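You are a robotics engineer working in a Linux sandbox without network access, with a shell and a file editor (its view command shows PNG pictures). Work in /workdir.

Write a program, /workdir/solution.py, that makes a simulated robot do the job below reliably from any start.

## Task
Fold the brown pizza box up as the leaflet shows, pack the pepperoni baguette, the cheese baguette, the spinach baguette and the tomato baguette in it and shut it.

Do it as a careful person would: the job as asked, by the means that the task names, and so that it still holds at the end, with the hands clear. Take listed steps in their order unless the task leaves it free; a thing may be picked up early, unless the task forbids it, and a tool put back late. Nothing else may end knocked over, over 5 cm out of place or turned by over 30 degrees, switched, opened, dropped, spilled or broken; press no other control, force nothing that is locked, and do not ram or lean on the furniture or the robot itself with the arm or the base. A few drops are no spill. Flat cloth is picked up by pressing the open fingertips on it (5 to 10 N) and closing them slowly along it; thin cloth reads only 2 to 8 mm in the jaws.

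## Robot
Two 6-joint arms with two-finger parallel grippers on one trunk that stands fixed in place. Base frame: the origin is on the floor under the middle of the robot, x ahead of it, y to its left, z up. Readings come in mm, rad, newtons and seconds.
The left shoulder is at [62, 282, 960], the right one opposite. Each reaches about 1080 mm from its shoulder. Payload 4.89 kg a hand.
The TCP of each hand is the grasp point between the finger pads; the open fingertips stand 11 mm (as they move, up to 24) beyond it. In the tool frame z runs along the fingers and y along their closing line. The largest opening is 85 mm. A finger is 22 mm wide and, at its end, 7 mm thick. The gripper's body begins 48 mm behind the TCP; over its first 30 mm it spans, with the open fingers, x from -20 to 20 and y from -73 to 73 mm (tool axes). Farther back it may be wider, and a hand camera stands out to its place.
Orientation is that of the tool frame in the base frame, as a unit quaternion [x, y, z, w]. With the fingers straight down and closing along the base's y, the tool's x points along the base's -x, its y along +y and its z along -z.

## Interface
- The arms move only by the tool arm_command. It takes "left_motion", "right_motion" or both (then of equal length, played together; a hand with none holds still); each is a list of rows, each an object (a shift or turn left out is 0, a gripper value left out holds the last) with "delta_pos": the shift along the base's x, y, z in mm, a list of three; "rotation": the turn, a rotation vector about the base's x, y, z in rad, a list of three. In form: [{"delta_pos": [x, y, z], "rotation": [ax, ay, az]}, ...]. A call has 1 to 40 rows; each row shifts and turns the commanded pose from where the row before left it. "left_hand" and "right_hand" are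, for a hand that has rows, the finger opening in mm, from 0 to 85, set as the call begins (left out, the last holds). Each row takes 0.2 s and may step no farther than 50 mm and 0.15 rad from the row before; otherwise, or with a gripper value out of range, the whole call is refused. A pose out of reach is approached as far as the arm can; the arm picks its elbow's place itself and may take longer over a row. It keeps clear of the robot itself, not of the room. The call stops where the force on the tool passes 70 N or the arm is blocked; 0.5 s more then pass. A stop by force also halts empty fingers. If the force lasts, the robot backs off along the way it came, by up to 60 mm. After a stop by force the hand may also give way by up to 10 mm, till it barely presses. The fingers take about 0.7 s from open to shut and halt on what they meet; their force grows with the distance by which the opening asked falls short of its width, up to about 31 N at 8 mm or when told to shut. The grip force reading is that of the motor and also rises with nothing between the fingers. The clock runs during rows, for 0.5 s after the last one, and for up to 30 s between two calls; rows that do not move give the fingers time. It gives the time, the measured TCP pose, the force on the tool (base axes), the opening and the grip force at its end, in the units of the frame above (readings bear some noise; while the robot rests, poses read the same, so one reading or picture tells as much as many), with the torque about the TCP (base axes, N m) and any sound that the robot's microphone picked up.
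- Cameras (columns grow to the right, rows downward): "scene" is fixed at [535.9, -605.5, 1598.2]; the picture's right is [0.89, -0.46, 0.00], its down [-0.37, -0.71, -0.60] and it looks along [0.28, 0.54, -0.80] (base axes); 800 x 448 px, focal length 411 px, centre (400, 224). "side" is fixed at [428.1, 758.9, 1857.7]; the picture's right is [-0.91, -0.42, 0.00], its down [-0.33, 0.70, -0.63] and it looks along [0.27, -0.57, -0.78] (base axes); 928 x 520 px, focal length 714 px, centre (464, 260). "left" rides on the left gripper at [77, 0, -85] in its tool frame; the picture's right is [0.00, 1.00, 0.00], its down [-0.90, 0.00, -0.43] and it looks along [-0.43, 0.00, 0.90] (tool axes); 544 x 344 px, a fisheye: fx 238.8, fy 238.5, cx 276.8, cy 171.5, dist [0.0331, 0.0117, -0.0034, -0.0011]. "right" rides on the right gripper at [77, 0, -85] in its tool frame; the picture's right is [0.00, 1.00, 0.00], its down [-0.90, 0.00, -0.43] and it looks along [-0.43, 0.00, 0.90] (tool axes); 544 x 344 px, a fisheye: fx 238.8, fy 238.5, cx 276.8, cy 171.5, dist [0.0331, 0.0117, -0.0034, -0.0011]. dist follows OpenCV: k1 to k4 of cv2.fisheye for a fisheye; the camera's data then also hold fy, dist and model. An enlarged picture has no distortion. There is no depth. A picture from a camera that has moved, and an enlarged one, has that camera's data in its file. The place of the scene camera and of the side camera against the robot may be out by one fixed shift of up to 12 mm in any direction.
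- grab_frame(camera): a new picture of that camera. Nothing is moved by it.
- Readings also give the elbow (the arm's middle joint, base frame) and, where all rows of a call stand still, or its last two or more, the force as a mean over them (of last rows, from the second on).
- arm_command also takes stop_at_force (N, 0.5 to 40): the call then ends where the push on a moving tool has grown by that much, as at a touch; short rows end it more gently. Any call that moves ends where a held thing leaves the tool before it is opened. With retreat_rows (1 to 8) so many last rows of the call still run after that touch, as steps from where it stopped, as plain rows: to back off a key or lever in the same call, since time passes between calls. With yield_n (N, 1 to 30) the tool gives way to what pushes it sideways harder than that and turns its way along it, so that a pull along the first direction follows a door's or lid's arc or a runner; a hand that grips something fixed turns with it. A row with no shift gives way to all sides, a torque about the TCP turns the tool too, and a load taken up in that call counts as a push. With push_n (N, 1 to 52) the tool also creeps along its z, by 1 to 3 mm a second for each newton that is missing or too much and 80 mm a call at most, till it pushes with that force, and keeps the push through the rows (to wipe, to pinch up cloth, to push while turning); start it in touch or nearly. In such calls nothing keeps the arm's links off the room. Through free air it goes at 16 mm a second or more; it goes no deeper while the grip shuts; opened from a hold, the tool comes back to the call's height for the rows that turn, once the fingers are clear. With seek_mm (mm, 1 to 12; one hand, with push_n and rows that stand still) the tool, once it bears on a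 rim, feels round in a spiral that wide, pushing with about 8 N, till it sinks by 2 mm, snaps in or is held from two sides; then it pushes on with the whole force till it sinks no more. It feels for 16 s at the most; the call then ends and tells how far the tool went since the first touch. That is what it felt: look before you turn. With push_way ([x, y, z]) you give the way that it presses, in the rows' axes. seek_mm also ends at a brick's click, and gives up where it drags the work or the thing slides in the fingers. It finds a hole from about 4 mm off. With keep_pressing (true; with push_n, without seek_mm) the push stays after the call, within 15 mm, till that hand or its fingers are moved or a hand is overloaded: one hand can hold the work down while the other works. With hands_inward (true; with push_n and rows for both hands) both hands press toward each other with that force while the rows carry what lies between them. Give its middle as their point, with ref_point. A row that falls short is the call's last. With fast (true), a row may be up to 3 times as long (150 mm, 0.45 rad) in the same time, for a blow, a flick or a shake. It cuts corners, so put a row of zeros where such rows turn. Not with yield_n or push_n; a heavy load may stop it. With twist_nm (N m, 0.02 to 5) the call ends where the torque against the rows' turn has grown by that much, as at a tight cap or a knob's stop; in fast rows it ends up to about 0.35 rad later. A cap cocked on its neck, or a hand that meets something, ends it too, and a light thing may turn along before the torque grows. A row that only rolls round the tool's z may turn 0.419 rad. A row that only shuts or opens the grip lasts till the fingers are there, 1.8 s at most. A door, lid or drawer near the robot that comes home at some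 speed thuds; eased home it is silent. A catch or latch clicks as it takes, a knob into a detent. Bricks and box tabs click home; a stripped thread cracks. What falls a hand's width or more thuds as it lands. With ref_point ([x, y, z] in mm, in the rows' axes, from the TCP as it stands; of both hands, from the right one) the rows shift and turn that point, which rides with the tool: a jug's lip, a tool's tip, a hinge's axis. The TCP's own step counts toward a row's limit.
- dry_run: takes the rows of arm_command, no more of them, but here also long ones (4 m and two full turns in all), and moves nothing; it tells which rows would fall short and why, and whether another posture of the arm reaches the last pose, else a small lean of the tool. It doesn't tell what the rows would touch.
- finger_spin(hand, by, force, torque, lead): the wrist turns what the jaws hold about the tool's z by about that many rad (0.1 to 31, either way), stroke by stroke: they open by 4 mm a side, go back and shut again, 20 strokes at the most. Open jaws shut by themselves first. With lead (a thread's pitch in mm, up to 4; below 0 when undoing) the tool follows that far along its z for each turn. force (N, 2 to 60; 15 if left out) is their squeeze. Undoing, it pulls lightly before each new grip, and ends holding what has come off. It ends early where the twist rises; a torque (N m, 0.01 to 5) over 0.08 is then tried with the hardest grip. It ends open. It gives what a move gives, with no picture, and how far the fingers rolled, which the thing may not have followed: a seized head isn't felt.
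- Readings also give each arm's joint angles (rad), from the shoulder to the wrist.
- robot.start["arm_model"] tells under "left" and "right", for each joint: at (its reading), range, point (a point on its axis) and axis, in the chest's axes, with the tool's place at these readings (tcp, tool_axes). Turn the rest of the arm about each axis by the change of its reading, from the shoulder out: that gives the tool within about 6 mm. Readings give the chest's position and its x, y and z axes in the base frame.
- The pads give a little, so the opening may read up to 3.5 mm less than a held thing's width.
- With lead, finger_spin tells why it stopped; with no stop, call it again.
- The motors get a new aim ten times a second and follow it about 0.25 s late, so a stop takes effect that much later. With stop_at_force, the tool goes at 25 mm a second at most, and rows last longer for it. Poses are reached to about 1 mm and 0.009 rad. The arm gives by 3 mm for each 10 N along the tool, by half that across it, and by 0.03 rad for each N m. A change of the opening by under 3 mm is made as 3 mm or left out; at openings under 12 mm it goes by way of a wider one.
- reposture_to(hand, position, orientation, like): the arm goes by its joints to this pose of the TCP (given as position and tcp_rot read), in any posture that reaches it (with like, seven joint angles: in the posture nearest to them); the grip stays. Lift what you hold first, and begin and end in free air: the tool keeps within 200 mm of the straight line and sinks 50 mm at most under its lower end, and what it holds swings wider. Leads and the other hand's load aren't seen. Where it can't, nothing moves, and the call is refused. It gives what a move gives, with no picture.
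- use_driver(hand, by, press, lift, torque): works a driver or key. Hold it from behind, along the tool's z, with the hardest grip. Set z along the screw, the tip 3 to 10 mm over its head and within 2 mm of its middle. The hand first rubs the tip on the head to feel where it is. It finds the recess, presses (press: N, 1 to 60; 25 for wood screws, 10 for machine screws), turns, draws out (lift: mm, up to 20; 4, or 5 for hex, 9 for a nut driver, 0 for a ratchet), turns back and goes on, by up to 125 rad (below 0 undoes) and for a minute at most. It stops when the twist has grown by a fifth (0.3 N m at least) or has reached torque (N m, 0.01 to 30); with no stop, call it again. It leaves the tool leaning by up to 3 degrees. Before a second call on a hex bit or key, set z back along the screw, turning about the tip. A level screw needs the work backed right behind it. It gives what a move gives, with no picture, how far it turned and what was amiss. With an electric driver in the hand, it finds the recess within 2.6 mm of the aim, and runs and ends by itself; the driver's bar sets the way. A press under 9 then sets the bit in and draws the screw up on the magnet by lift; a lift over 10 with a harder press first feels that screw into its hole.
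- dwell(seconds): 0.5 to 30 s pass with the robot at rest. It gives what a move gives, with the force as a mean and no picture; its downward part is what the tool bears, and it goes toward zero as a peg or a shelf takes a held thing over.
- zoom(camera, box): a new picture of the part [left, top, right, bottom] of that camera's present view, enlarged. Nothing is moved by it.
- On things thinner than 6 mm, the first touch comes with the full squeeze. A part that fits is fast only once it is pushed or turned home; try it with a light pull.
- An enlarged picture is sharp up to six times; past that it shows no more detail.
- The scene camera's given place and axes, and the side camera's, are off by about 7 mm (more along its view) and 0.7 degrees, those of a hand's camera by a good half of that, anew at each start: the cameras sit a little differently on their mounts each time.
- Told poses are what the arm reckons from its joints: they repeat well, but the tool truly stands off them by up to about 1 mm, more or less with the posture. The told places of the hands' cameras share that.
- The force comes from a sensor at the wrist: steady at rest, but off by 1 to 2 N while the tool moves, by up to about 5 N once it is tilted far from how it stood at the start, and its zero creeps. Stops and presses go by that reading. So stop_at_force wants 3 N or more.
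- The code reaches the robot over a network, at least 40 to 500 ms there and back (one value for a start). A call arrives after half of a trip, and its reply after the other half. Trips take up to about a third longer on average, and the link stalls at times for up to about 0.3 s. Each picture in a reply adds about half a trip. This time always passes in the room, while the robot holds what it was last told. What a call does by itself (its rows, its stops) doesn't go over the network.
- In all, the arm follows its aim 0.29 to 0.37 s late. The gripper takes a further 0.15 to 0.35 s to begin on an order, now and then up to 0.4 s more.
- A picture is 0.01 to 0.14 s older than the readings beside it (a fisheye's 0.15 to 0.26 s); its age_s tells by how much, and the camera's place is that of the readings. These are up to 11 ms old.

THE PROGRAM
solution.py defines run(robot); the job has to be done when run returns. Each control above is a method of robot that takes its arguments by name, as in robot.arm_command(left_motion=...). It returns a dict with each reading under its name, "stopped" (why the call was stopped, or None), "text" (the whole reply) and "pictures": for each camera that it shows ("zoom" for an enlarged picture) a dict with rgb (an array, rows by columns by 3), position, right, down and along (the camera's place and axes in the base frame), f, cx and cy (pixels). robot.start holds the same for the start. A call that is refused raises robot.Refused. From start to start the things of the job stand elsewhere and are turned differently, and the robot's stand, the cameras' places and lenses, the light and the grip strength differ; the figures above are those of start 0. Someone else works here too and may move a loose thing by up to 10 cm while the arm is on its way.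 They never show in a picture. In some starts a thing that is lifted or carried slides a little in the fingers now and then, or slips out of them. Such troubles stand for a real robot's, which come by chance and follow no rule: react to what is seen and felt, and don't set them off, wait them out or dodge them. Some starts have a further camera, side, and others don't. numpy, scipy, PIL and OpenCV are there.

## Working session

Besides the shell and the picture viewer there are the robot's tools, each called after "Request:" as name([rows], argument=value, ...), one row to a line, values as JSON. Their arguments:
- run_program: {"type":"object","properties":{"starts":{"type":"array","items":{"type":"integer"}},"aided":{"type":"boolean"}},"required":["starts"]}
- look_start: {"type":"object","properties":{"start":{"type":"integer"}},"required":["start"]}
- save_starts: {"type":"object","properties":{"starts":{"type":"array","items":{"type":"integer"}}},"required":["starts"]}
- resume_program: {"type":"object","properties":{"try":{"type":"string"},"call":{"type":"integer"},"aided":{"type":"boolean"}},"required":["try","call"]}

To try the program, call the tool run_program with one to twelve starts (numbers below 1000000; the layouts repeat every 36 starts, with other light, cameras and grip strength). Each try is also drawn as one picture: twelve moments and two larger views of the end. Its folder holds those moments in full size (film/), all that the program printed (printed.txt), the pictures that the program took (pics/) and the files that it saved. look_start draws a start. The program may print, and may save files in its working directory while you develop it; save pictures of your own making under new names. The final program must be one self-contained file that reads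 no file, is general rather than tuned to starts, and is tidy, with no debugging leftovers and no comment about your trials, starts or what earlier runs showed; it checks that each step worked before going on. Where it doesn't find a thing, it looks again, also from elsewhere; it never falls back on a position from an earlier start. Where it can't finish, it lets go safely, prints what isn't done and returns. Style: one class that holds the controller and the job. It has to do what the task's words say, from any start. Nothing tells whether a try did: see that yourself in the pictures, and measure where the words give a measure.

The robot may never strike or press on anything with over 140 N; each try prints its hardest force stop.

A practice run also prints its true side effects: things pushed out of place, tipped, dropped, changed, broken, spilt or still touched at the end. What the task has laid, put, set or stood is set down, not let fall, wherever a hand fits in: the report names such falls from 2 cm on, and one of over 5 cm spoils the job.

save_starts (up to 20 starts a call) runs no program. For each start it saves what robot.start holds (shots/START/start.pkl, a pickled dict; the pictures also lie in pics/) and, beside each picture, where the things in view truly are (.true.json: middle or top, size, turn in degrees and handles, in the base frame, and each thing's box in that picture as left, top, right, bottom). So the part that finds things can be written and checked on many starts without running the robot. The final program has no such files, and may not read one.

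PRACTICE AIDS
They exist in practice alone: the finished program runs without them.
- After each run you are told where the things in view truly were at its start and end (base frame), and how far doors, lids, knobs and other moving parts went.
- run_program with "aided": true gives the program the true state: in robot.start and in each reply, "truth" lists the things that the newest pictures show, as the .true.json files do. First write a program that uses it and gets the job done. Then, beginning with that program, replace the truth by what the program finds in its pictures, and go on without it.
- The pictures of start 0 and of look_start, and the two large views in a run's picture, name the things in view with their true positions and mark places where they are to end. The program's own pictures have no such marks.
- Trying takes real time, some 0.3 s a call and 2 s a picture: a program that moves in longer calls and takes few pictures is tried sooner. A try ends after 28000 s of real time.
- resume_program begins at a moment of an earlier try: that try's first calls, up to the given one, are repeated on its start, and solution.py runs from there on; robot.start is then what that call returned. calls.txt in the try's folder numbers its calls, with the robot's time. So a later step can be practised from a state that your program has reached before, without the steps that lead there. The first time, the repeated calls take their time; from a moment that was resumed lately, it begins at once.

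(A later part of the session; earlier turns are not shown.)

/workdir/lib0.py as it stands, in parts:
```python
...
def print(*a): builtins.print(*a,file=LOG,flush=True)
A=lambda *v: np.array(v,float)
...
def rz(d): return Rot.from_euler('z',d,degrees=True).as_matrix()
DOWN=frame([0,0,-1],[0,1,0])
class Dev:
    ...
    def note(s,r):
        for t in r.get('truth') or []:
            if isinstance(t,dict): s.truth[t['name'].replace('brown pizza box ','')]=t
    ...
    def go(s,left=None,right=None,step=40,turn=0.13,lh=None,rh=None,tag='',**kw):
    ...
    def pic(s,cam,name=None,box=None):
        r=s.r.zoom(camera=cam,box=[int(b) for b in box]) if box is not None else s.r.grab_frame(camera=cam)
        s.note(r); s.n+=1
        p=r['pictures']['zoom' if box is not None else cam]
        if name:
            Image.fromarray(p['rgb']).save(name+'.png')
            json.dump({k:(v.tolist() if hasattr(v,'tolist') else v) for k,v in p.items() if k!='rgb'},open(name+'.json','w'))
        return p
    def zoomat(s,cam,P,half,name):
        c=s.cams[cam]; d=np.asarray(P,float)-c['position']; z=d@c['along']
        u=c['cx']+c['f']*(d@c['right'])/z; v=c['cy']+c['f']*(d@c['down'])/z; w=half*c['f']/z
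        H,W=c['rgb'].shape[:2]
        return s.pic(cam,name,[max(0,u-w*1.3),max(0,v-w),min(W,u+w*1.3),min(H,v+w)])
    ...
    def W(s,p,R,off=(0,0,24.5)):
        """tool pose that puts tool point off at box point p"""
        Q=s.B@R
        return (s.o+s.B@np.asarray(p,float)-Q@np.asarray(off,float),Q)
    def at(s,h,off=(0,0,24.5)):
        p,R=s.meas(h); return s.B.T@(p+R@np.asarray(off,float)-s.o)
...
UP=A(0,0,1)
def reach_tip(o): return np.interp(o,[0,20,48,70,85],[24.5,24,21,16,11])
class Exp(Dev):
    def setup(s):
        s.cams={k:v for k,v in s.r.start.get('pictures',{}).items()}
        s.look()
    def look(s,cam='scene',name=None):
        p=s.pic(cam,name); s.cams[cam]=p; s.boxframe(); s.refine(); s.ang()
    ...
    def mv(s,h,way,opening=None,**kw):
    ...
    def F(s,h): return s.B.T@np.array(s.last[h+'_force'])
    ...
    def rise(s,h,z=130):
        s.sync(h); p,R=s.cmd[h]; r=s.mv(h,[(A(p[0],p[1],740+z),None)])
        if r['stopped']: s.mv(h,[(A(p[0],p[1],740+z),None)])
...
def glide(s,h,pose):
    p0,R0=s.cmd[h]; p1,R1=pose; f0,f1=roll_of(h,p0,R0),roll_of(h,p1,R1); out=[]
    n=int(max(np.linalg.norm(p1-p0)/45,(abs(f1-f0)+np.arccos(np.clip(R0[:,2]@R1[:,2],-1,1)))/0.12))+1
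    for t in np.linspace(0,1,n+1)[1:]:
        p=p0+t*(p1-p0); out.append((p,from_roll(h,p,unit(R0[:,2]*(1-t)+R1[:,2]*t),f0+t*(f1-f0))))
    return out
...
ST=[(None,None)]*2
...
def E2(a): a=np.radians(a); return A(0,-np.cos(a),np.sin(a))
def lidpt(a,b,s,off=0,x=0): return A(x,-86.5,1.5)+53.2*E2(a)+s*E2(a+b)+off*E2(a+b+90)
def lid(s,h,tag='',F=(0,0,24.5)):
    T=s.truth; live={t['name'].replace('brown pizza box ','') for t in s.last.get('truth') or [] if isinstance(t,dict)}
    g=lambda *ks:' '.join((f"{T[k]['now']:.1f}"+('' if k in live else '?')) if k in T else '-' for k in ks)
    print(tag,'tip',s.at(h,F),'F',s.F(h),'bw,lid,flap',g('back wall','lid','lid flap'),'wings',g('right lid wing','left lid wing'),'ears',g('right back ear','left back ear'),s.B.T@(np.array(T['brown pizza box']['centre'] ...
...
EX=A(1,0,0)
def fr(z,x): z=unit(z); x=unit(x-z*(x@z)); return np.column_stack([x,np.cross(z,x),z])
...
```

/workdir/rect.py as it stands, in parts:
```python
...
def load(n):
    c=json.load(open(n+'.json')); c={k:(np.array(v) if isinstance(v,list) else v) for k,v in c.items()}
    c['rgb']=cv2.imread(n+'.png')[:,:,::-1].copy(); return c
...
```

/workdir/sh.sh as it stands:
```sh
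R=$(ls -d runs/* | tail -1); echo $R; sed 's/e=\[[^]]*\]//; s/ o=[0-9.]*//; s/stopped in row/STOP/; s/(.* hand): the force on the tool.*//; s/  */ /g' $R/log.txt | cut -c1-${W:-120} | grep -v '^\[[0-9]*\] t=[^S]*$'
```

```bash
cd /workdir && W=200 sh sh.sh
```

```text
runs/043_start14
 ang iw=99 fw=90 wt=80 ls=89 rs=89 bw=41 lbe=85 rbe=85 rlw=89 lf=-1 [720, -112, 741, 172]
 ang iw=99 fw=90 wt=80 ls=89 rs=89 bw=41 lbe=85 rbe=85 rlw=89 lf=-1 [720, -112, 741, 172]
start tip [-150.6 -240.3 209.5] F [-0.5 1. 0.6] bw,lid,flap 40.9 - -0.7 wings 89.3 - ears 84.9 84.9 [-0.2 -0. 1. ] 
[4] t=422.2 l tip=[-1.2 8.4 53.5] F=[-1.6 0.4 -0.3] STOP 3 (left hand): the held thing left the tool; 
[8] turn t=434.7 l tip=[-0.3 83.2 21.7] F=[-0.1 0. -0.3] 
turned tip [-0.2 83. 95.6] F [-0.2 -0.4 -0.7] bw,lid,flap 39.7 10.2? -0.7 wings 89.3? 0.0 ears 84.8 84.8 [-0.1 -0.2 1. ] 
-63.0 -62.68534359696948
[14] t=443.8 l tip=[ 2.4 -5.4 17.1] F=[-1.8 0.6 1.7] STOP 2 
[15] hold t=445.7 l tip=[ 1.2 -2.4 5.4] F=[-4.6 0.1 30.2] 
over tip [ 147. -206.8 126.1] F [-1. -0.5 0.8] bw,lid,flap 39.3 10.2 -0.7 wings 89.2? 0.0 ears 85.0 85.0 [-0.1 -0.2 1. ] 
fork tip [ 147. -177.1 149. ] F [-2.2 -0.6 0.6] bw,lid,flap 50.8 10.2? -0.7? wings 89.2? 0.1 ears 86.4 86.4 [-0.1 -0.2 1. ] 
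rolled tip [ 100.5 -150.2 163.3] F [-0.8 -0.5 -0.1] bw,lid,flap 50.6 11.4 -9.3 wings 89.2? 113.9 ears 86.4 86.4? [-0.1 -0.2 1. ] 
free tip [ 129.3 -236.3 241.5] F [-0.9 -0.2 -0.1] bw,lid,flap 41.6 11.3? -1.3 wings 89.2? 64.0? ears 85.4 85.4 [-0.1 -0.2 1. ] 
beside tip [ 121.6 -223.4 100.3] F [-1.3 -0.6 0.5] bw,lid,flap 41.5 10.7? -1.3? wings 89.2? 64.0 ears 85.4 85.4 [-0.1 -0.2 1. ] 
behind tip [ 121.2 -151.2 158.6] F [-0.9 -0.9 -0.7] bw,lid,flap 57.1 10.7? -1.3 wings 89.2? 64.0 ears 87.1 87.1 [-0.1 -0.2 1. ] 
sweep tip [ 100.4 -149.2 163.7] F [ 2.7 -0.3 -1.6] bw,lid,flap 57.8 12.5 -1.3 wings 89.2? 104.4 ears 87.1 87.0? [-0.1 -0.2 1. ] 
under tip [ 74.1 -145.4 168.2] F [ 8.7 -2.3 2.9] bw,lid,flap 56.3 15.0 -0.5 wings 89.2? 138.8 ears 87.0 87.0? [-1.9 -1.5 1. ] 
held tip [ 72.2 -149.5 166.7] F [ 0.7 -2.2 3.6] bw,lid,flap 56.3 15.0 -0.6 wings 89.2? 152.8 ears 87.0 87.0? [-1.9 -1.5 1. ] 
free tip [ 150.8 -241.8 212. ] F [-1.7 0.2 0.4] bw,lid,flap 41.2 15.1? -0.3 wings 89.2? 90.9 ears 85.4 85.4 [-1.9 -1.5 1. ] 
flap tip [ -0.3 -240.2 178.6] F [ 1.3 -1.1 0.7] bw,lid,flap 41.4 10.2 -0.7 wings 89.2? 90.9? ears 85.4 85.4 [-1.9 -1.5 1. ] 
rolled tip [ -0.8 -214.8 174.2] F [ 1.7 3.6 -3.5] bw,lid,flap 41.0 10.3 94.0 wings 89.2? 90.9? ears 85.3 85.4? [-1.9 -1.5 1. ] 
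free tip [ -0.5 -207.4 245.3] F [-0.1 -0. -1.5] bw,lid,flap 40.3 10.8? 53.9 wings 89.2? 90.9? ears 85.3 85.3 [-1.9 -1.5 1. ] 
[43] t=529.0 l tip=[ 2. -6.1 73.8] F=[-1.8 0.2 0.1] STOP 3 (left hand): the held thing left the tool; 
[47] turn t=540.2 l tip=[ 0.2 83.3 21.4] F=[-0.3 -0.3 0.7] 
turned tip [-0.5 83.4 95.4] F [-0.9 -0.1 -0.4] bw,lid,flap 39.3 10.8? 53.9? wings 89.1 90.9? ears 85.1 85.1 [-0.2 -0. 1. ] 
-8.0 -7.6853435969694806
```

View /workdir/runs/043_start14/f1.png

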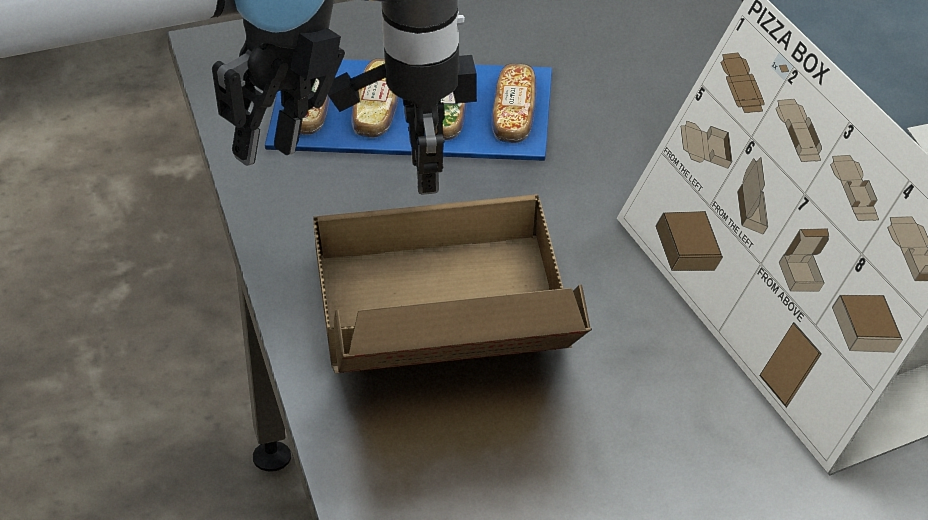

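```bash
cd /workdir
cat > t2.py <<'EOF'
import json,glob,numpy as np
for i in range(36):
    T={}
    for f in glob.glob(f'shots/{i}/**/*.true.json',recursive=True):
        for t in json.load(open(f))['things']: T[t['name']]=t
    b=T['brown pizza box']; s=f"{i:2d} box {b['centre'][0]:.0f},{b['centre'][1]:.0f},{b['yaw']%360-180:4.0f} |"
    for k in ('pepperoni','cheese','spinach','tomato'):
        t=T.get(k+' baguette')
        if not t: s+=' ---'; continue
        c=np.array(t['centre'][:2]); v=c-(60,420); a=(t['yaw']-np.degrees(np.arctan2(v[1],v[0]))+90)%180-90
        s+=f" ({c[0]:.0f},{c[1]:4.0f}) L{np.linalg.norm(v):4.0f} a{a:3.0f} R{np.linalg.norm(c-(60,-420)):4.0f}|"
    print(s)
print(T['pepperoni baguette'])
EOF
python3 t2.py
```

```text
 0 box 746,-124,   3 | (954, 356) L 896 a-46 R1184| (891, 306) L 839 a-47 R1103| (829, 257) L 786 a-39 R1025| (766, 207) L 737 a-36 R 944|
 1 box 699,-186,  20 | (976, 142) L 957 a 51 R1075| (933, 210) L 898 a 43 R1077| (890, 277) L 842 a 43 R1084| (847, 345) L 791 a 36 R1098|
 2 box 769,-273,  36 | (850, 180) L 826 a-45 R 992| (779, 145) L 770 a-46 R 914| (707, 109) L 718 a-37 R 836| (635,  74) L 671 a-34 R 758|
 3 box 751,-99, -12 | (805, 408) L 745 a  9 R1114| (813, 329) L 758 a 10 R1062| (821, 249) L 780 a 20 R1013| (829, 169) L 809 a 23 R 969|
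 4 box 774,-271, -15 | (994, 202) L 959 a-57 R1122| (918, 177) L 892 a-59 R1045| (842, 152) L 827 a-52 R 969| (766, 127) L 764 a-50 R 893|
 5 box 811,-95,  10 | (969, 177) L 941 a 78 R1088| (898, 215) L 863 a 72 R1051| (828, 253) L 786 a 74 R1021| (758, 292) L 710 a 70 R 997|
 6 box 792,-128,   7 | (918, 368) L 860 a-42 R1165| (860, 313) L 807 a-42 R1085| (801, 259) L 758 a-34 R1005| (743, 204) L 716 a-30 R 925|
 7 box 809,-248,  28 | (672, 199) L 651 a-23 R 870| (615, 142) L 621 a-21 R 790| (559,  86) L 600 a-10 R 711| (502,  29) L 590 a -5 R 630|
 8 box 742,-119,  -3 | (926, 369) L 868 a-47 R1172| (863, 319) L 809 a-48 R1091| (800, 269) L 755 a-39 R1011| (737, 220) L 706 a-37 R 932|
 9 box 767,-220,  34 | (699, 182) L 682 a-32 R 878| (634, 134) L 641 a-31 R 798| (570,  87) L 609 a-20 R 719| (505,  39) L 586 a-14 R 639|
10 box 786,-150,   8 | (747, 209) L 719 a-32 R 931| (809, 260) L 766 a-42 R1012| (871, 310) L 818 a-42 R1091| (933, 361) L 875 a-48 R1171|
11 box 784,-180, -14 | (686, 139) L 686 a-55 R 839| (765, 152) L 754 a-63 R 908| (844, 165) L 824 a-62 R 978| (923, 177) L 897 a-66 R1049|
12 box 770,-15,  -9 | (857, 343) L 801 a-64 R1103| (781, 318) L 728 a-67 R1032| (705, 294) L 657 a-60 R 962| (628, 269) L 588 a-58 R 893|
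13 box 770,-134, -10 | (653, 269) L 612 a 79 R 909| (724, 233) L 690 a 76 R 931| (796, 197) L 769 a 81 R 960| (867, 160) L 848 a 80 R 994|
14 box 713,-110,  -8 | (664, 251) L 627 a 88 R 903| (739, 224) L 707 a 83 R 936| (814, 196) L 787 a 88 R 974| (889, 168) L 866 a 86 R1016|
15 box 730,-281, -28 | (834,  46) L 860 a 65 R 903| (786, 111) L 789 a 57 R 899| (738, 175) L 721 a 58 R 902| (690, 239) L 655 a 52 R 912|
16 box 782,-188,  38 | (568, 221) L 546 a -3 R 818| (533, 149) L 545 a  1 R 740| (498,  77) L 556 a 13 R 662| (464,   5) L 579 a 19 R 586|
17 box 718,-256,  16 | (749, 262) L 707 a -2 R 969| (726, 186) L 706 a -1 R 900| (703, 109) L 714 a 10 R 833| (680,  33) L 731 a 14 R 768|
18 box 725,-110, -32 | (611, 305) L 563 a-68 R 911| (691, 315) L 640 a-76 R 969| (770, 326) L 716 a-73 R1030| (849, 336) L 793 a-77 R1093|
19 box 723,-277,   6 | (742,  38) L 782 a 12 R 822| (768, 113) L 772 a  1 R 886| (794, 189) L 769 a -1 R 954| (819, 265) L 775 a -8 R1022|
20 box 788,-227,  -2 | (995,  46) L1007 a 73 R1045| (935,  98) L 932 a 66 R1017| (874, 151) L 857 a 68 R 994| (813, 203) L 784 a 64 R 977|
21 box 708,-230, -16 | (939, 130) L 926 a-86 R1037| (862, 151) L 846 a 90 R 985| (785, 172) L 766 a-86 R 936| (708, 194) L 686 a-88 R 893|
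22 box 733,-357,  -1 | (986,  35) L1003 a-79 R1032| (908,  55) L 923 a-84 R 972| (830,  74) L 844 a-79 R 915| (753,  93) L 766 a-80 R 862|
23 box 726,-190,  -2 | (1005, 347) L 948 a-30 R1217| (958, 282) L 909 a-30 R1140| (911, 218) L 875 a-22 R1064| (863, 153) L 846 a-19 R 986|
24 box 751,-117,   4 | (733, 378) L 674 a 28 R1044| (764, 304) L 713 a 28 R1010| (794, 230) L 758 a 38 R 980| (824, 156) L 808 a 40 R 957|
25 box 781,-129,   0 | (793, 208) L 763 a-79 R 965| (872, 198) L 842 a-85 R1020| (952, 188) L 922 a-81 R1080| (1031, 178) L1001 a-84 R1140|
26 box 720,-238,   8 | (715, 233) L 681 a-66 R 925| (794, 241) L 756 a-73 R 988| (874, 249) L 832 a-71 R1054| (954, 257) L 909 a-75 R1121|
27 box 818,-234,  13 | (643, 242) L 610 a 19 R 882| (643, 162) L 638 a 21 R 824| (643,  82) L 674 a 31 R 769| (642,   2) L 717 a 35 R 719|
28 box 737,-159,  -2 | (948, 113) L 940 a-76 R1036| (869, 123) L 862 a-80 R 974| (790, 133) L 784 a-75 R 916| (710, 143) L 707 a-75 R 860|
29 box 757,-249,   0 | (731, 335) L 676 a 28 R1010| (757, 259) L 715 a 29 R 973| (783, 183) L 761 a 38 R 941| (809, 107) L 812 a 41 R 916|
30 box 774,-168,  14 | (659, 104) L 677 a-47 R 796| (737, 122) L 740 a-56 R 867| (815, 140) L 805 a-56 R 940| (892, 158) L 872 a-61 R1013|
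31 box 793,-255, -32 | (919,  56) L 933 a 64 R 982| (869, 118) L 864 a 56 R 972| (818, 180) L 795 a 58 R 967| (768, 242) L 730 a 52 R 969|
32 box 794,-263,   0 | (813,  28) L 849 a  7 R 876| (845, 101) L 847 a -4 R 942| (877, 175) L 853 a -5 R1011| (909, 248) L 866 a-13 R1080|
33 box 700,-184,  20 | (740,  93) L 755 a 50 R 852| (711, 167) L 698 a 40 R 877| (681, 241) L 646 a 39 R 907| (651, 316) L 600 a 31 R 944|
34 box 806,-251,  -1 | (1076, 172) L1046 a-53 R1176| (1002, 143) L 982 a-56 R1097| (927, 115) L 919 a-49 R1019| (852,  87) L 859 a-47 R 940|
35 box 766,-232,  12 | (731, 140) L 727 a-76 R 874| (809, 125) L 805 a-83 R 926| (887, 109) L 884 a-79 R 982| (966,  93) L 963 a-82 R1041|
{'name': 'pepperoni baguette', 'centre': [731.0, 140.0, 757.0], 'size': [130.0, 46.0, 19.0], 'yaw': -99.0, 'tilt': 0, 'foot_top_z': [748.0, 767.0], 'box': [194, 153, 278, 190]}
```

```bash
cd /workdir && cat > e17.py <<'EOF'
@guard
def run(robot):
    d=Exp(robot); d.setup(); W=d.W; d.look('side')
    d.mv('right',d.glide('right',W((-150,-330,300),rz(90)@DOWN)))
    h='left'
    def show(tag):
        d.pic('scene'); d.pic('side')
        print(tag,[(k[:3],(d.B.T@(np.array(t['centre'])-d.o)).round(1).tolist(),round((t['yaw']-np.degrees(np.arctan2(d.B[1,0],d.B[0,0])))%180,1),t['tilt']) for k,t in d.truth.items() if k.endswith('baguette')])
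    for k,op,x0,x1 in (('pepperoni',0,-55,-83),('cheese',43,55,83),('spinach',40,-8,-35),('tomato',43,25,None)):
        t=d.truth[k+' baguette']; c=np.array(t['centre']); a=np.radians(t['yaw']); u=A(np.cos(a),np.sin(a),0)
        if u@d.B[:,1]<0: u=-u
        R=fr(-UP,u); tip=lambda z:(A(c[0],c[1],748+z+21),R)
        d.mv(h,d.glide(h,tip(90))+ST,62); d.pic('left','b_'+k)
        d.mv(h,[tip(5)]+ST); d.mv(h,ST*2,op); print(k,d.last['left_opening'],d.last['left_finger_force'])
        d.mv(h,[tip(100)]+ST*3); print('load',d.last['left_force'],d.last['left_opening'],d.last['left_finger_force']); d.pic('left','h_'+k)
        Rb=fr(-UP,A(0,1,0)); F=(0,0,21)
        d.mv(h,d.glide(h,W((x0,-4,105),Rb,F))+[W((x0,-4,9),Rb,F)]+ST,step=25); print('down',d.F(h)); show('held')
        d.mv(h,ST*2,51); d.mv(h,[W((x0,-4,80),Rb,F)],step=20); show('put')
        if x1 is not None:
            sg=np.sign(x1); xs=x0-sg*(23+18); xe=x1-sg*(23+8)
            d.mv(h,[W((xs,-4,80),Rb)]+ST,0); d.mv(h,[W((xs,-4,7),Rb)],step=25); d.mv(h,[W((xe,-4,7),Rb)]+ST,step=5); print('push',d.F(h))
            d.mv(h,[W((xe-sg*6,-4,7),Rb),W((xe-sg*6,-4,100),Rb)]); show('pushed')
    d.rise(h,250)
    d.zoomat('side',d.o+d.B@A(0,-20,50),200,'f1')
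EOF
cat lib0.py e17.py > solution.py; tail -1 runs/043_start14/calls.txt
```

```text
222 544.3 s zoom
```

Request:
resume_program(try="043_start14", call=222, aided=true)

```text
start 14: the program ran to its end; ended at 673 s after 75 calls; force stops 0; side effects: none; picture: runs/044_start14/film.png
truly, at the start (base frame, mm): brown pizza box middle [713.0, -110.0, 741.0], turned 172.0 degrees; pepperoni baguette middle [664.0, 251.0, 757.0], turned -108.0 degrees; brown pizza box inside top [713.0, -112.0, 743.0], turned 172.0 degrees; cheese baguette middle [739.0, 224.0, 757.0], turned -113.0 degrees; spinach baguette middle [814.0, 196.0, 757.0], turned -109.0 degrees; tomato baguette middle [889.0, 168.0, 757.0], turned -111.0 degrees; brown pizza box right back ear middle [553.0, -201.0, 741.0], turned to 0.0 degrees (shut 90.0, open 0.0); brown pizza box right side middle [569.0, -89.0, 741.0], turned to 0.0 degrees (shut 90.0, open 0.0); brown pizza box right lid wing middle [547.0, -313.0, 741.0], turned to 0.0 degrees (shut 90.0, open 0.0); brown pizza box back wall middle [697.0, -223.0, 741.0], turned to -0.0 degrees (shut 90.0, open 0.0); brown pizza box right front ear middle [586.0, 22.0, 741.0], turned to -0.0 degrees (shut 90.0, open 0.0); brown pizza box lid middle [681.0, -329.0, 741.0], turned to 0.0 degrees (shut 90.0, open 0.0); baguette board middle [777.0, 210.0, 744.0], turned -110.0 degrees; brown pizza box front wall middle [730.0, 2.0, 741.0], turned to -0.0 degrees (shut 90.0, open 0.0); brown pizza box inner wall middle [738.0, 60.0, 741.0], turned to -0.0 degrees (shut 90.0, open 0.0); brown pizza box wall top middle [734.0, 31.0, 741.0], turned to -0.0 degrees (shut 90.0, open 0.0)
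truly, at the end (base frame, mm): brown pizza box middle [719.0, -112.0, 741.0], turned 172.0 degrees; pepperoni baguette middle [634.0, -104.0, 752.0], turned -99.0 degrees; brown pizza box inside top [719.0, -114.0, 743.0], turned 172.0 degrees; cheese baguette middle [809.0, -128.0, 752.0], turned -97.0 degrees; spinach baguette middle [683.0, -110.0, 752.0], turned -99.0 degrees; tomato baguette middle [747.0, -121.0, 752.0], turned -98.0 degrees; brown pizza box wall top middle [731.0, -29.0, 795.0], turned to 86.1 degrees (shut 90.0, open 0.0); brown pizza box left lid wing middle [810.0, -293.0, 853.0], turned to 90.7 degrees (shut 90.0, open 0.0); brown pizza box lid flap middle [688.0, -339.0, 920.0], turned to 53.8 degrees (shut 90.0, open 0.0); brown pizza box lid middle [695.0, -291.0, 837.0], turned to 10.0 degrees (shut 90.0, open 0.0); brown pizza box inner wall middle [730.0, -33.0, 769.0], turned to 93.1 degrees (shut 90.0, open 0.0); brown pizza box left side middle [838.0, -128.0, 768.0], turned to 89.0 degrees (shut 90.0, open 0.0); brown pizza box front wall middle [731.0, -26.0, 768.0], turned to 89.5 degrees (shut 90.0, open 0.0); brown pizza box left back ear middle [797.0, -209.0, 768.0], turned to 85.1 degrees (shut 90.0, open 0.0); brown pizza box left front ear middle [820.0, -42.0, 768.0], turned to 89.6 degrees (shut 90.0, open 0.0); brown pizza box back wall middle [705.0, -218.0, 758.0], turned to 39.2 degrees (shut 90.0, open 0.0)
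truly, parts that move: brown pizza box right back ear turns from 90 (shut) to 0 (open) degrees: 0 at the start, 0 to 87.2 on the way, 85.1 at the end; brown pizza box right side turns from 90 (shut) to 0 (open) degrees: 0 at the start, 0 to 89 on the way, 89 at the end; brown pizza box right lid wing turns from 90 (shut) to 0 (open) degrees: 0 at the start, 0 to 89.3 on the way, 89.1 at the end; brown pizza box back wall turns from 90 (shut) to 0 (open) degrees: -0 at the start, -0 to 58.4 on the way, 39.2 at the end; brown pizza box right front ear turns from 90 (shut) to 0 (open) degrees: -0 at the start, -0 to 89.6 on the way, 89.6 at the end; brown pizza box lid turns from 90 (shut) to 0 (open) degrees: 0 at the start, 0 to 15.1 on the way, 10 at the end; brown pizza box front wall turns from 90 (shut) to 0 (open) degrees: -0 at the start, -0 to 89.6 on the way, 89.5 at the end; brown pizza box inner wall turns from 90 (shut) to 0 (open) degrees: -0 at the start, -0 to 99.6 on the way, 93.1 at the end
```

```bash
cd /workdir && W=250 sh sh.sh
```

```text
runs/044_start14
 ang wt=86 iw=93 fw=90 rfe=90 lfe=90 rs=89 ls=89 rbe=85 lbe=85 bw=39 [720, -112, 741, 172]
 ang wt=86 iw=93 fw=90 rfe=90 lfe=90 rs=89 ls=89 rbe=85 lbe=85 bw=39 [720, -112, 741, 172]
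pepperoni 46.0 22.8
load [-0.8, 0.4, -0.9] 46.0 22.7
down [-0.2 -0.2 -0.2]
held [('pep', [-53.9, -4.4, 13.0], np.float64(88.8), 0), ('che', [-26.8, 335.5, 17.0], np.float64(74.8), 0), ('spi', [51.3, 317.9, 17.0], np.float64(78.8), 0), ('tom', [129.4, 300.3, 17.0], np.float64(76.8), 0)]
put [('pep', [-53.9, -4.4, 12.0], np.float64(89.8), 0), ('che', [-26.8, 335.5, 17.0], np.float64(74.8), 0), ('spi', [51.3, 317.9, 17.0], np.float64(78.8), 0), ('tom', [129.4, 300.3, 17.0], np.float64(76.8), 0)]
push [ 0.5 0.1 -0.1]
pushed [('pep', [-86.3, -3.7, 12.0], np.float64(88.8), 0), ('che', [-26.8, 335.5, 17.0], np.float64(74.8), 0), ('spi', [51.3, 317.9, 17.0], np.float64(78.8), 0), ('tom', [129.4, 300.3, 17.0], np.float64(76.8), 0)]
cheese 46.0 18.1
load [-0.3, 0.0, -0.7] 46.0 18.4
down [ 0.2 0.2 -0.6]
held [('pep', [-86.3, -3.7, 12.0], np.float64(88.8), 0), ('che', [56.1, -4.4, 13.0], np.float64(89.8), 0), ('spi', [51.3, 317.9, 17.0], np.float64(78.8), 0), ('tom', [129.4, 300.3, 17.0], np.float64(76.8), 0)]
put [('pep', [-86.3, -3.7, 12.0], np.float64(88.8), 0), ('che', [56.1, -4.4, 12.0], np.float64(89.8), 0), ('spi', [51.3, 317.9, 17.0], np.float64(78.8), 0), ('tom', [129.4, 300.3, 17.0], np.float64(76.8), 0)]
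push [-0.6 -0.2 0.1]
pushed [('pep', [-86.3, -3.7, 12.0], np.float64(88.8), 0), ('che', [88.4, -4.0, 12.0], np.float64(90.8), 0), ('spi', [51.3, 317.9, 17.0], np.float64(78.8), 0), ('tom', [129.4, 300.3, 17.0], np.float64(76.8), 0)]
spinach 46.0 17.6
load [-0.3, 0.1, -0.9] 46.0 18.4
down [-0.2 0.4 -0.6]
held [('pep', [-86.3, -3.7, 12.0], np.float64(88.8), 0), ('che', [88.4, -4.0, 12.0], np.float64(90.8), 0), ('spi', [-6.5, -3.9, 13.0], np.float64(89.8), 0), ('tom', [129.4, 300.3, 17.0], np.float64(76.8), 0)]
put [('pep', [-86.3, -3.7, 12.0], np.float64(88.8), 0), ('che', [88.4, -4.0, 12.0], np.float64(90.8), 0), ('spi', [-5.5, -3.8, 12.0], np.float64(89.8), 0), ('tom', [129.4, 300.3, 17.0], np.float64(76.8), 0)]
push [-0.1 0.2 0.6]
pushed [('pep', [-86.3, -3.7, 12.0], np.float64(88.8), 0), ('che', [88.4, -4.0, 12.0], np.float64(90.8), 0), ('spi', [-36.9, -3.0, 12.0], np.float64(88.8), 0), ('tom', [129.4, 300.3, 17.0], np.float64(76.8), 0)]
tomato 46.0 18.1
load [-0.2, 0.0, -0.7] 46.0 17.4
down [-0. 0.2 -0.6]
held [('pep', [-86.3, -3.7, 12.0], np.float64(88.8), 0), ('che', [88.4, -4.0, 12.0], np.float64(90.8), 0), ('spi', [-36.9, -3.0, 12.0], np.float64(88.8), 0), ('tom', [28.0, -5.3, 14.0], np.float64(89.8), 0)]
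put [('pep', [-86.3, -3.7, 12.0], np.float64(88.8), 0), ('che', [90.3, -3.8, 12.0], np.float64(90.8), 0), ('spi', [-36.9, -3.0, 12.0], np.float64(88.8), 0), ('tom', [28.0, -5.3, 12.0], np.float64(89.8), 0)]
```

```bash
cd /workdir
tail -1 runs/044_start14/calls.txt; cat mont.py; cd runs/044_start14; python3 ../../mont.py ../../v/m.png 2 520 f1.png b_cheese.png h_cheese.png h_tomato.png
```

```text
297 672.7 s zoom
import sys
from PIL import Image, ImageDraw
def mont(files,cols,w,out,labels=None):
    ims=[Image.open(f).convert('RGB') if isinstance(f,str) else f for f in files]
    h=int(ims[0].height*w/ims[0].width)
    rows=(len(ims)+cols-1)//cols
    M=Image.new('RGB',(cols*w,rows*h))
    for i,im in enumerate(ims):
        im=im.resize((w,h),Image.LANCZOS)
        ImageDraw.Draw(im).text((3,3),labels[i] if labels else str(files[i])[-30:],fill=(255,255,0))
        M.paste(im,((i%cols)*w,(i//cols)*h))
    M.save(out)
if __name__=='__main__':
    mont(sys.argv[4:],int(sys.argv[1]),int(sys.argv[2]),sys.argv[3])Traceback (most recent call last):
  File "/workdir/runs/044_start14/../../mont.py", line 14, in <module>
    mont(sys.argv[4:],int(sys.argv[1]),int(sys.argv[2]),sys.argv[3])
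                      ~~~^^^^^^^^^^^^^
ValueError: invalid literal for int() with base 10: '../../v/m.png'
```

```bash
cd /workdir/runs/044_start14; python3 ../../mont.py 2 520 ../../v/m.png f1.png b_cheese.png h_cheese.png h_tomato.png
```

```text
(no output)
```

View /workdir/v/m.png

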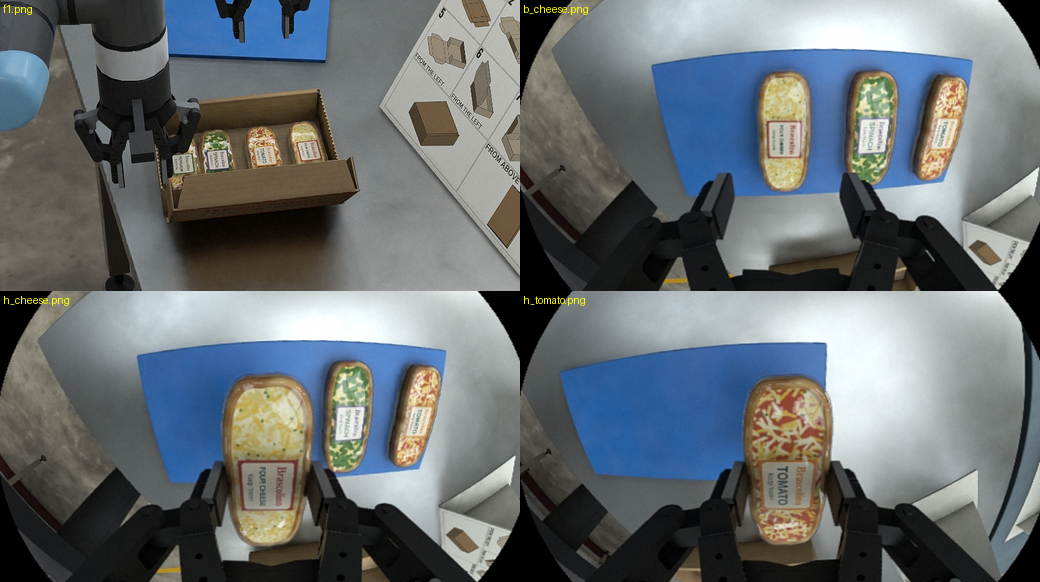

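```bash
cd /workdir && cat > e18.py <<'EOF'
@guard
def run(robot):
    d=Exp(robot); d.setup(); W=d.W; d.look('side')
    EY=A(0,1,0)
    def Lp(y,z,lam):
        R=fr(A(0,-np.sin(np.radians(lam)),-np.cos(np.radians(lam))),EY); return W((0,y,z),R,(-9,0,23.5))
    d.mv('left',d.glide('left',Lp(130,120,45))+[Lp(100,42,45),Lp(90,42,45)],0)
    w=42
    def Rp(a,b,s,lam,off=2):
        l=np.radians(lam); R=fr(A(0,np.sin(l),-np.cos(l)),-EX); return W(lidpt(a,b,s,-off),R,(0,w/2*np.sign(R[1,1]),reach_tip(w)))
    def log(t): d.pic('side'); d.lid('right',t); print('     FL',d.F('left'))
    d.mv('right',d.glide('right',Rp(39,10,260,55,40))+[Rp(39,10,150,55,25)],w); log('behind')
    d.mv('right',[Rp(a,b,150,55) for a,b in zip(np.linspace(39,72,9),np.linspace(10,18,9))]+ST); log('s1')
    d.mv('right',[Rp(78,18,100,55),Rp(82,18,70,55)]+ST,step=15); log('s2')
    d.mv('right',[Rp(87,18,48,55),Rp(90,20,36,55)]+ST,step=8); log('s3')
    def St(e,zT=45):
        # trailing tip on the back wall, leading tip on the lid
        T=A(-88.2,zT); H=A(-86.5,54.7); t=np.radians(e); u=A(np.cos(t),np.sin(t)); n=A(-u[1],u[0]); q=H+1.7*n-T
        s=-q@u+np.sqrt((q@u)**2-q@q+w*w); L=H+1.7*n+s*u; lam=np.degrees(np.arctan2(*(L-T)[::-1]))
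        return Rp(90,90-e,s,min(lam,55),1.7)
    for e0,e1 in ((65,50),(47,36),(33,23)):
        d.mv('right',[St(e) for e in np.linspace(e0,e1,6)]+ST); log(e1)
    d.zoomat('side',d.o+d.B@A(0,0,60),200,'f0')
    def Fp(e,c,r=24,lam=28,off=1.7):
        p=lidpt(90,90-e,163.3)+r*E2(180-e+c)-off*E2(270-e+c); return Lp(p[1],p[2],lam)
    d.mv('left',[Lp(125,60,45),Lp(135,115,35),Fp(23,54,off=12)]+ST); log('left up')
    d.mv('left',[Fp(23,c) for c in np.linspace(54,108,9)]+ST); log('tuck'); d.pic('left','g0')
    es=np.linspace(21,12,7)
    d.go(left=[Fp(e,c) for e,c in zip(es,np.linspace(108,102,7))]+ST,right=[St(e) for e in es]+ST); log('in'); d.pic('left','g1')
    d.mv('left',[Lp(100,80,28),Lp(100,120,20),Lp(55,120,10)]+ST); log('clear')
    d.go(left=[Lp(55,z,10) for z in np.linspace(85,56,7)]+ST,right=[St(e) for e in np.linspace(11,3,7)]+ST); log('down')
    d.mv('left',[Lp(55,52,10)]+ST*3,step=2); log('press'); d.zoomat('side',d.o+d.B@A(0,0,60),200,'f1')
    d.mv('right',[Rp(90,90,-10,20,30),Rp(90,90,-60,20,200)]); log('right off')
    d.mv('left',[Lp(55,200,10)]); log('left off'); d.note(robot.dwell(seconds=5)); log('end'); d.zoomat('side',d.o+d.B@A(0,0,60),200,'f2')
EOF
cat lib0.py e18.py > solution.py
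```

```text
(no output)
```

Request:
resume_program(try="044_start14", call=297, aided=true)

```text
start 14: the program ran to its end; ended at 733 s after 40 calls; force stops 0; side effects: none; picture: runs/045_start14/film.png
truly, at the start (base frame, mm): brown pizza box middle [713.0, -110.0, 741.0], turned 172.0 degrees; pepperoni baguette middle [664.0, 251.0, 757.0], turned -108.0 degrees; brown pizza box inside top [713.0, -112.0, 743.0], turned 172.0 degrees; cheese baguette middle [739.0, 224.0, 757.0], turned -113.0 degrees; spinach baguette middle [814.0, 196.0, 757.0], turned -109.0 degrees; tomato baguette middle [889.0, 168.0, 757.0], turned -111.0 degrees; brown pizza box right back ear middle [553.0, -201.0, 741.0], turned to 0.0 degrees (shut 90.0, open 0.0); brown pizza box right side middle [569.0, -89.0, 741.0], turned to 0.0 degrees (shut 90.0, open 0.0); brown pizza box right lid wing middle [547.0, -313.0, 741.0], turned to 0.0 degrees (shut 90.0, open 0.0); brown pizza box back wall middle [697.0, -223.0, 741.0], turned to -0.0 degrees (shut 90.0, open 0.0); brown pizza box right front ear middle [586.0, 22.0, 741.0], turned to -0.0 degrees (shut 90.0, open 0.0); brown pizza box lid middle [681.0, -329.0, 741.0], turned to 0.0 degrees (shut 90.0, open 0.0); baguette board middle [777.0, 210.0, 744.0], turned -110.0 degrees; brown pizza box front wall middle [730.0, 2.0, 741.0], turned to -0.0 degrees (shut 90.0, open 0.0); brown pizza box inner wall middle [738.0, 60.0, 741.0], turned to -0.0 degrees (shut 90.0, open 0.0); brown pizza box wall top middle [734.0, 31.0, 741.0], turned to -0.0 degrees (shut 90.0, open 0.0)
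truly, at the end (base frame, mm): brown pizza box middle [719.0, -109.0, 741.0], turned 172.0 degrees; pepperoni baguette middle [634.0, -102.0, 752.0], turned -99.0 degrees; cheese baguette middle [809.0, -126.0, 752.0], turned -97.0 degrees; spinach baguette middle [683.0, -108.0, 752.0], turned -99.0 degrees; tomato baguette middle [747.0, -118.0, 752.0], turned -98.0 degrees; brown pizza box lid flap middle [700.0, -253.0, 949.0], turned to 68.5 degrees (shut 90.0, open 0.0); brown pizza box lid middle [700.0, -252.0, 857.0], turned to 32.7 degrees (shut 90.0, open 0.0); brown pizza box wall top middle [731.0, -26.0, 795.0], turned to 86.1 degrees (shut 90.0, open 0.0); brown pizza box right lid wing middle [589.0, -217.0, 866.0], turned to 89.1 degrees (shut 90.0, open 0.0); brown pizza box left lid wing middle [816.0, -249.0, 866.0], turned to 90.7 degrees (shut 90.0, open 0.0); brown pizza box inner wall middle [730.0, -30.0, 769.0], turned to 93.1 degrees (shut 90.0, open 0.0); brown pizza box front wall middle [731.0, -23.0, 768.0], turned to 89.5 degrees (shut 90.0, open 0.0); brown pizza box right front ear middle [641.0, -14.0, 769.0], turned to 89.6 degrees (shut 90.0, open 0.0); brown pizza box right side middle [601.0, -93.0, 768.0], turned to 89.0 degrees (shut 90.0, open 0.0); brown pizza box left side middle [838.0, -125.0, 768.0], turned to 89.0 degrees (shut 90.0, open 0.0); brown pizza box back wall middle [705.0, -214.0, 760.0], turned to 43.7 degrees (shut 90.0, open 0.0)
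truly, parts that move: brown pizza box right back ear turns from 90 (shut) to 0 (open) degrees: 0 at the start, 0 to 90.1 on the way, 89.5 at the end; brown pizza box right side turns from 90 (shut) to 0 (open) degrees: 0 at the start, 0 to 89 on the way, 89 at the end; brown pizza box right lid wing turns from 90 (shut) to 0 (open) degrees: 0 at the start, 0 to 89.1 on the way, 89.1 at the end; brown pizza box back wall turns from 90 (shut) to 0 (open) degrees: -0 at the start, -0 to 90.5 on the way, 43.7 at the end; brown pizza box right front ear turns from 90 (shut) to 0 (open) degrees: -0 at the start, -0 to 89.6 on the way, 89.6 at the end; brown pizza box lid turns from 90 (shut) to 0 (open) degrees: 0 at the start, 0 to 66.2 on the way, 32.7 at the end; brown pizza box front wall turns from 90 (shut) to 0 (open) degrees: -0 at the start, -0 to 89.5 on the way, 89.5 at the end; brown pizza box inner wall turns from 90 (shut) to 0 (open) degrees: -0 at the start, -0 to 93.1 on the way, 93.1 at the end
```

```bash
cd /workdir && W=200 sh sh.sh
```

```text
runs/045_start14
 ang wt=86 llw=91 lf=54 l=10 iw=93 ls=89 fw=90 lbe=85 lfe=90 bw=39 [719, -112, 741, 172]
 ang wt=86 llw=91 lf=54 l=10 iw=93 ls=89 fw=90 lbe=85 lfe=90 bw=39 [719, -112, 741, 172]
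behind tip [ -0.9 -253.7 113.6] F [-1.3 0.8 0.9] bw,lid,flap 39.2? 10.0 53.8 wings 89.1 90.7 ears 85.1? 85.1? [-0. -0.1 1. ] 
 FL [-2. 0.4 0.4]
s1 tip [ -1.2 -113.8 183.5] F [-1.5 0.5 0.3] bw,lid,flap 39.2? 16.5 53.8 wings 89.1 90.7 ears 85.1? 85.1? [-0. -0.1 1. ] 
 FL [-1.7 0.7 0.7]
s2 tip [ -1.2 -93.2 105.9] F [-1.2 0.1 1.2] bw,lid,flap 82.3 18.8 53.7 wings 89.1 90.7 ears 89.0 85.1? [-0. -0.1 1. ] 
 FL [-2.3 0.6 0.4]
s3 tip [ -1.4 -85.3 71.5] F [-0.7 -0.8 2.2] bw,lid,flap 90.5 19.9 53.7? wings 89.1 90.7 ears 90.0 90.0 [-0. -0.1 1. ] 
 FL [-1.8 0.6 0.2]
50 tip [ -1.2 -77.2 64.3] F [-1.7 -2.9 4.5] bw,lid,flap 90.5 32.6 53.7? wings 89.1 90.7 ears 90.1 90.1 [-0.2 0.9 1. ] 
 FL [-2. 2.5 0.2]
36 tip [ -1.3 -72.2 60.6] F [-2.1 -3. 2.7] bw,lid,flap 90.5 47.3 53.7 wings 89.1 90.7? ears 90.1 90.1 [-0.2 0.9 1. ] 
 FL [-1.7 2.9 0.4]
23 tip [ -1.1 -70. 58.2] F [-0.2 -2.4 3.7] bw,lid,flap 90.5 59.2 53.7 wings 89.1 90.7? ears 90.1 90.1 [-0.2 0.9 1. ] 
 FL [-2. 3. 0.6]
left up tip [ -1.2 -69.8 59. ] F [-3.1 -3.9 7.2] bw,lid,flap 90.5 56.7 62.8 wings 89.1 90.7? ears 90.0 90.0 [-0.4 2.9 1. ] 
 FL [-0.5 3. 0.2]
tuck tip [ -1.2 -69.7 59.6] F [-2.9 -4.2 8.5] bw,lid,flap 90.5 55.5 95.7 wings 89.1 90.7? ears 90.0 90.0 [-0.4 2.9 1. ] 
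 FL [-1.4 4.2 0.7]
in tip [ -1.4 -68.2 56.8] F [-2.4 -3. 9.2] bw,lid,flap 90.5 66.2 95.9 wings 89.1 90.7? ears 90.0 90.0 [-0.4 2.9 1. ] 
 FL [-0.8 2.8 0.7]
clear tip [ -1.2 -68.7 55.5] F [ 0.7 -3.9 7. ] bw,lid,flap 86.8 45.5 83.9 wings 89.1 90.7 ears 89.4 89.4 [-0.4 2.9 1. ] 
 FL [0.4 2.8 0.5]
down tip [ -1.3 -66.9 50.7] F [-1.9 -3.1 2.8] bw,lid,flap 88.1 61.6 115.8 wings 89.1 90.7? ears 89.5 89.5 [-0.4 2.9 1. ] 
 FL [0.4 3.2 1.1]
press tip [ -1.1 -66.9 50.5] F [-1.6 -2.8 2.3] bw,lid,flap 88.4 62.6 118.4 wings 89.1 90.7? ears 89.5 89.5 [-0.4 2.9 1. ] 
 FL [-0.3 3.4 1.5]
right off tip [ -1.6 -164.5 245.4] F [-0.9 0.7 0.1] bw,lid,flap 78.1 56.3 74.4 wings 89.1 90.7 ears 89.5? 89.5? [-0.4 2.9 1. ] 
 FL [-0.6 0.4 1.5]
left off tip [ -1.9 -164.1 245.7] F [-1. 0.6 -0.3] bw,lid,flap 43.7 32.7 68.5 wings 89.1 90.7 ears 89.5? 89.5? [-0.4 2.9 1. ] 
 FL [-0.5 0.3 -0.7]
end tip [ -1.9 -164.1 245.7] F [-1. 0.6 -0.3] bw,lid,flap 43.7 32.7 68.5 wings 89.1 90.7 ears 89.5? 89.5? [-0.4 2.9 1. ] 
 FL [-0.5 0.3 -0.7]
```

```bash
cd /workdir/runs/045_start14; ls pics | tr '\n' ' '; python3 ../../mont.py 2 560 ../../v/m.png f0.png g0.png g1.png f1.png
```

```text
361_zoom.json 361_zoom.png 362_scene.json 362_scene.png 363_side.json 363_side.png 366_side.json 366_side.png 368_side.json 368_side.png 370_side.json 370_side.png 372_side.json 372_side.png 374_side.json 374_side.png 376_side.json 376_side.png 378_side.json 378_side.png 379_zoom.json 379_zoom.png 381_side.json 381_side.png 383_side.json 383_side.png 384_left.json 384_left.png 387_side.json 387_side.png 388_left.json 388_left.png 390_side.json 390_side.png 392_side.json 392_side.png 394_side.json 394_side.png 395_zoom.json 395_zoom.png 397_side.json 397_side.png 399_side.json 399_side.png 401_side.json 401_side.png 402_zoom.json 402_zoom.png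 
```

View /workdir/v/m.png

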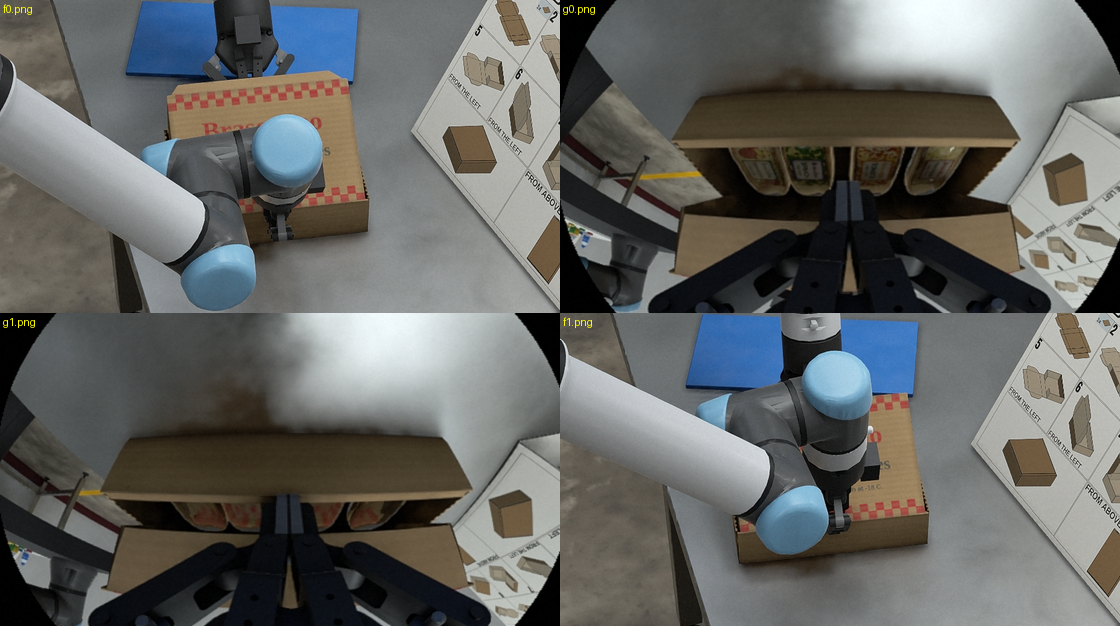

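```bash
cd /workdir && cat > e18.py <<'EOF'
@guard
def run(robot):
    d=Exp(robot); d.setup(); W=d.W; d.look('side')
    EY=A(0,1,0)
    def Lp(y,z,lam):
        R=fr(A(0,-np.sin(np.radians(lam)),-np.cos(np.radians(lam))),EY); return W((0,y,z),R,(-9,0,23.5))
    d.mv('left',d.glide('left',Lp(130,120,45))+[Lp(100,42,45),Lp(90,42,45)],0)
    w=76
    def Rp(a,b,s,lam,off=2):
        l=np.radians(lam); R=fr(A(0,np.sin(l),-np.cos(l)),-EX); return W(lidpt(a,b,s,-off),R,(0,w/2*np.sign(R[1,1]),reach_tip(w)))
    def log(t): d.pic('side'); d.lid('right',t); print('     FL',d.F('left'),d.at('left',(-9,0,23.5)))
    d.mv('right',d.glide('right',Rp(39,10,260,55,40))+[Rp(39,10,150,55,25)],w); log('behind')
    d.mv('right',[Rp(a,b,150,55) for a,b in zip(np.linspace(39,72,9),np.linspace(10,18,9))]+ST); log('s1')
    d.mv('right',[Rp(78,18,110,55),Rp(84,19,80,55),Rp(90,20,70,55)]+ST,step=15); log('s2')
    def St(e,zT=45,off=0.5):
        T=A(-88.2,zT); H=A(-86.5,54.7); t=np.radians(e); u=A(np.cos(t),np.sin(t)); n=A(-u[1],u[0]); q=H+off*n-T
        s=-q@u+np.sqrt((q@u)**2-q@q+w*w); L=H+off*n+s*u; lam=np.degrees(np.arctan2(*(L-T)[::-1]))
        return Rp(90,90-e,s,min(lam,55),off)
    for e0,e1 in ((65,50),(47,36),(33,21)):
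        d.mv('right',[St(e) for e in np.linspace(e0,e1,6)]+ST); log(e1)
    def Fp(e,c,r=22,lam=28,off=1.7):
        p=lidpt(90,90-e,163.3)+r*E2(180-e+c)-off*E2(270-e+c); return Lp(p[1]+2,p[2],lam)
    d.mv('left',[Lp(135,60,45),Lp(135,135,35),Fp(24,54,off=14)]+ST); log('left up')
    d.mv('left',[Fp(24,c) for c in np.linspace(54,110,9)]+ST); log('tuck'); d.pic('left','g0')
    es=np.linspace(21,11,7)
    d.go(left=[Fp(e+1,c) for e,c in zip(es,np.linspace(110,103,7))]+ST,right=[St(e-3) for e in es]+ST); log('in'); d.pic('left','g1')
    d.mv('left',[Lp(100,80,28),Lp(100,120,20),Lp(55,120,10)]+ST); log('clear')
    d.go(left=[Lp(55,z,10) for z in np.linspace(85,58,7)]+ST,right=[St(e) for e in np.linspace(8,1,7)]+ST); log('down')
    d.mv('left',[Lp(55,53,10)]+ST*3,step=2); log('press'); d.zoomat('side',d.o+d.B@A(0,0,60),200,'f1')
    d.mv('right',[Rp(90,90,55,10,30),Rp(90,90,-60,20,200)]); log('right off')
    d.mv('left',[Lp(55,200,10)]); log('left off'); d.note(robot.dwell(seconds=5)); log('end'); d.zoomat('side',d.o+d.B@A(0,0,60),200,'f2')
EOF
cat lib0.py e18.py > solution.py
```

```text
(no output)
```

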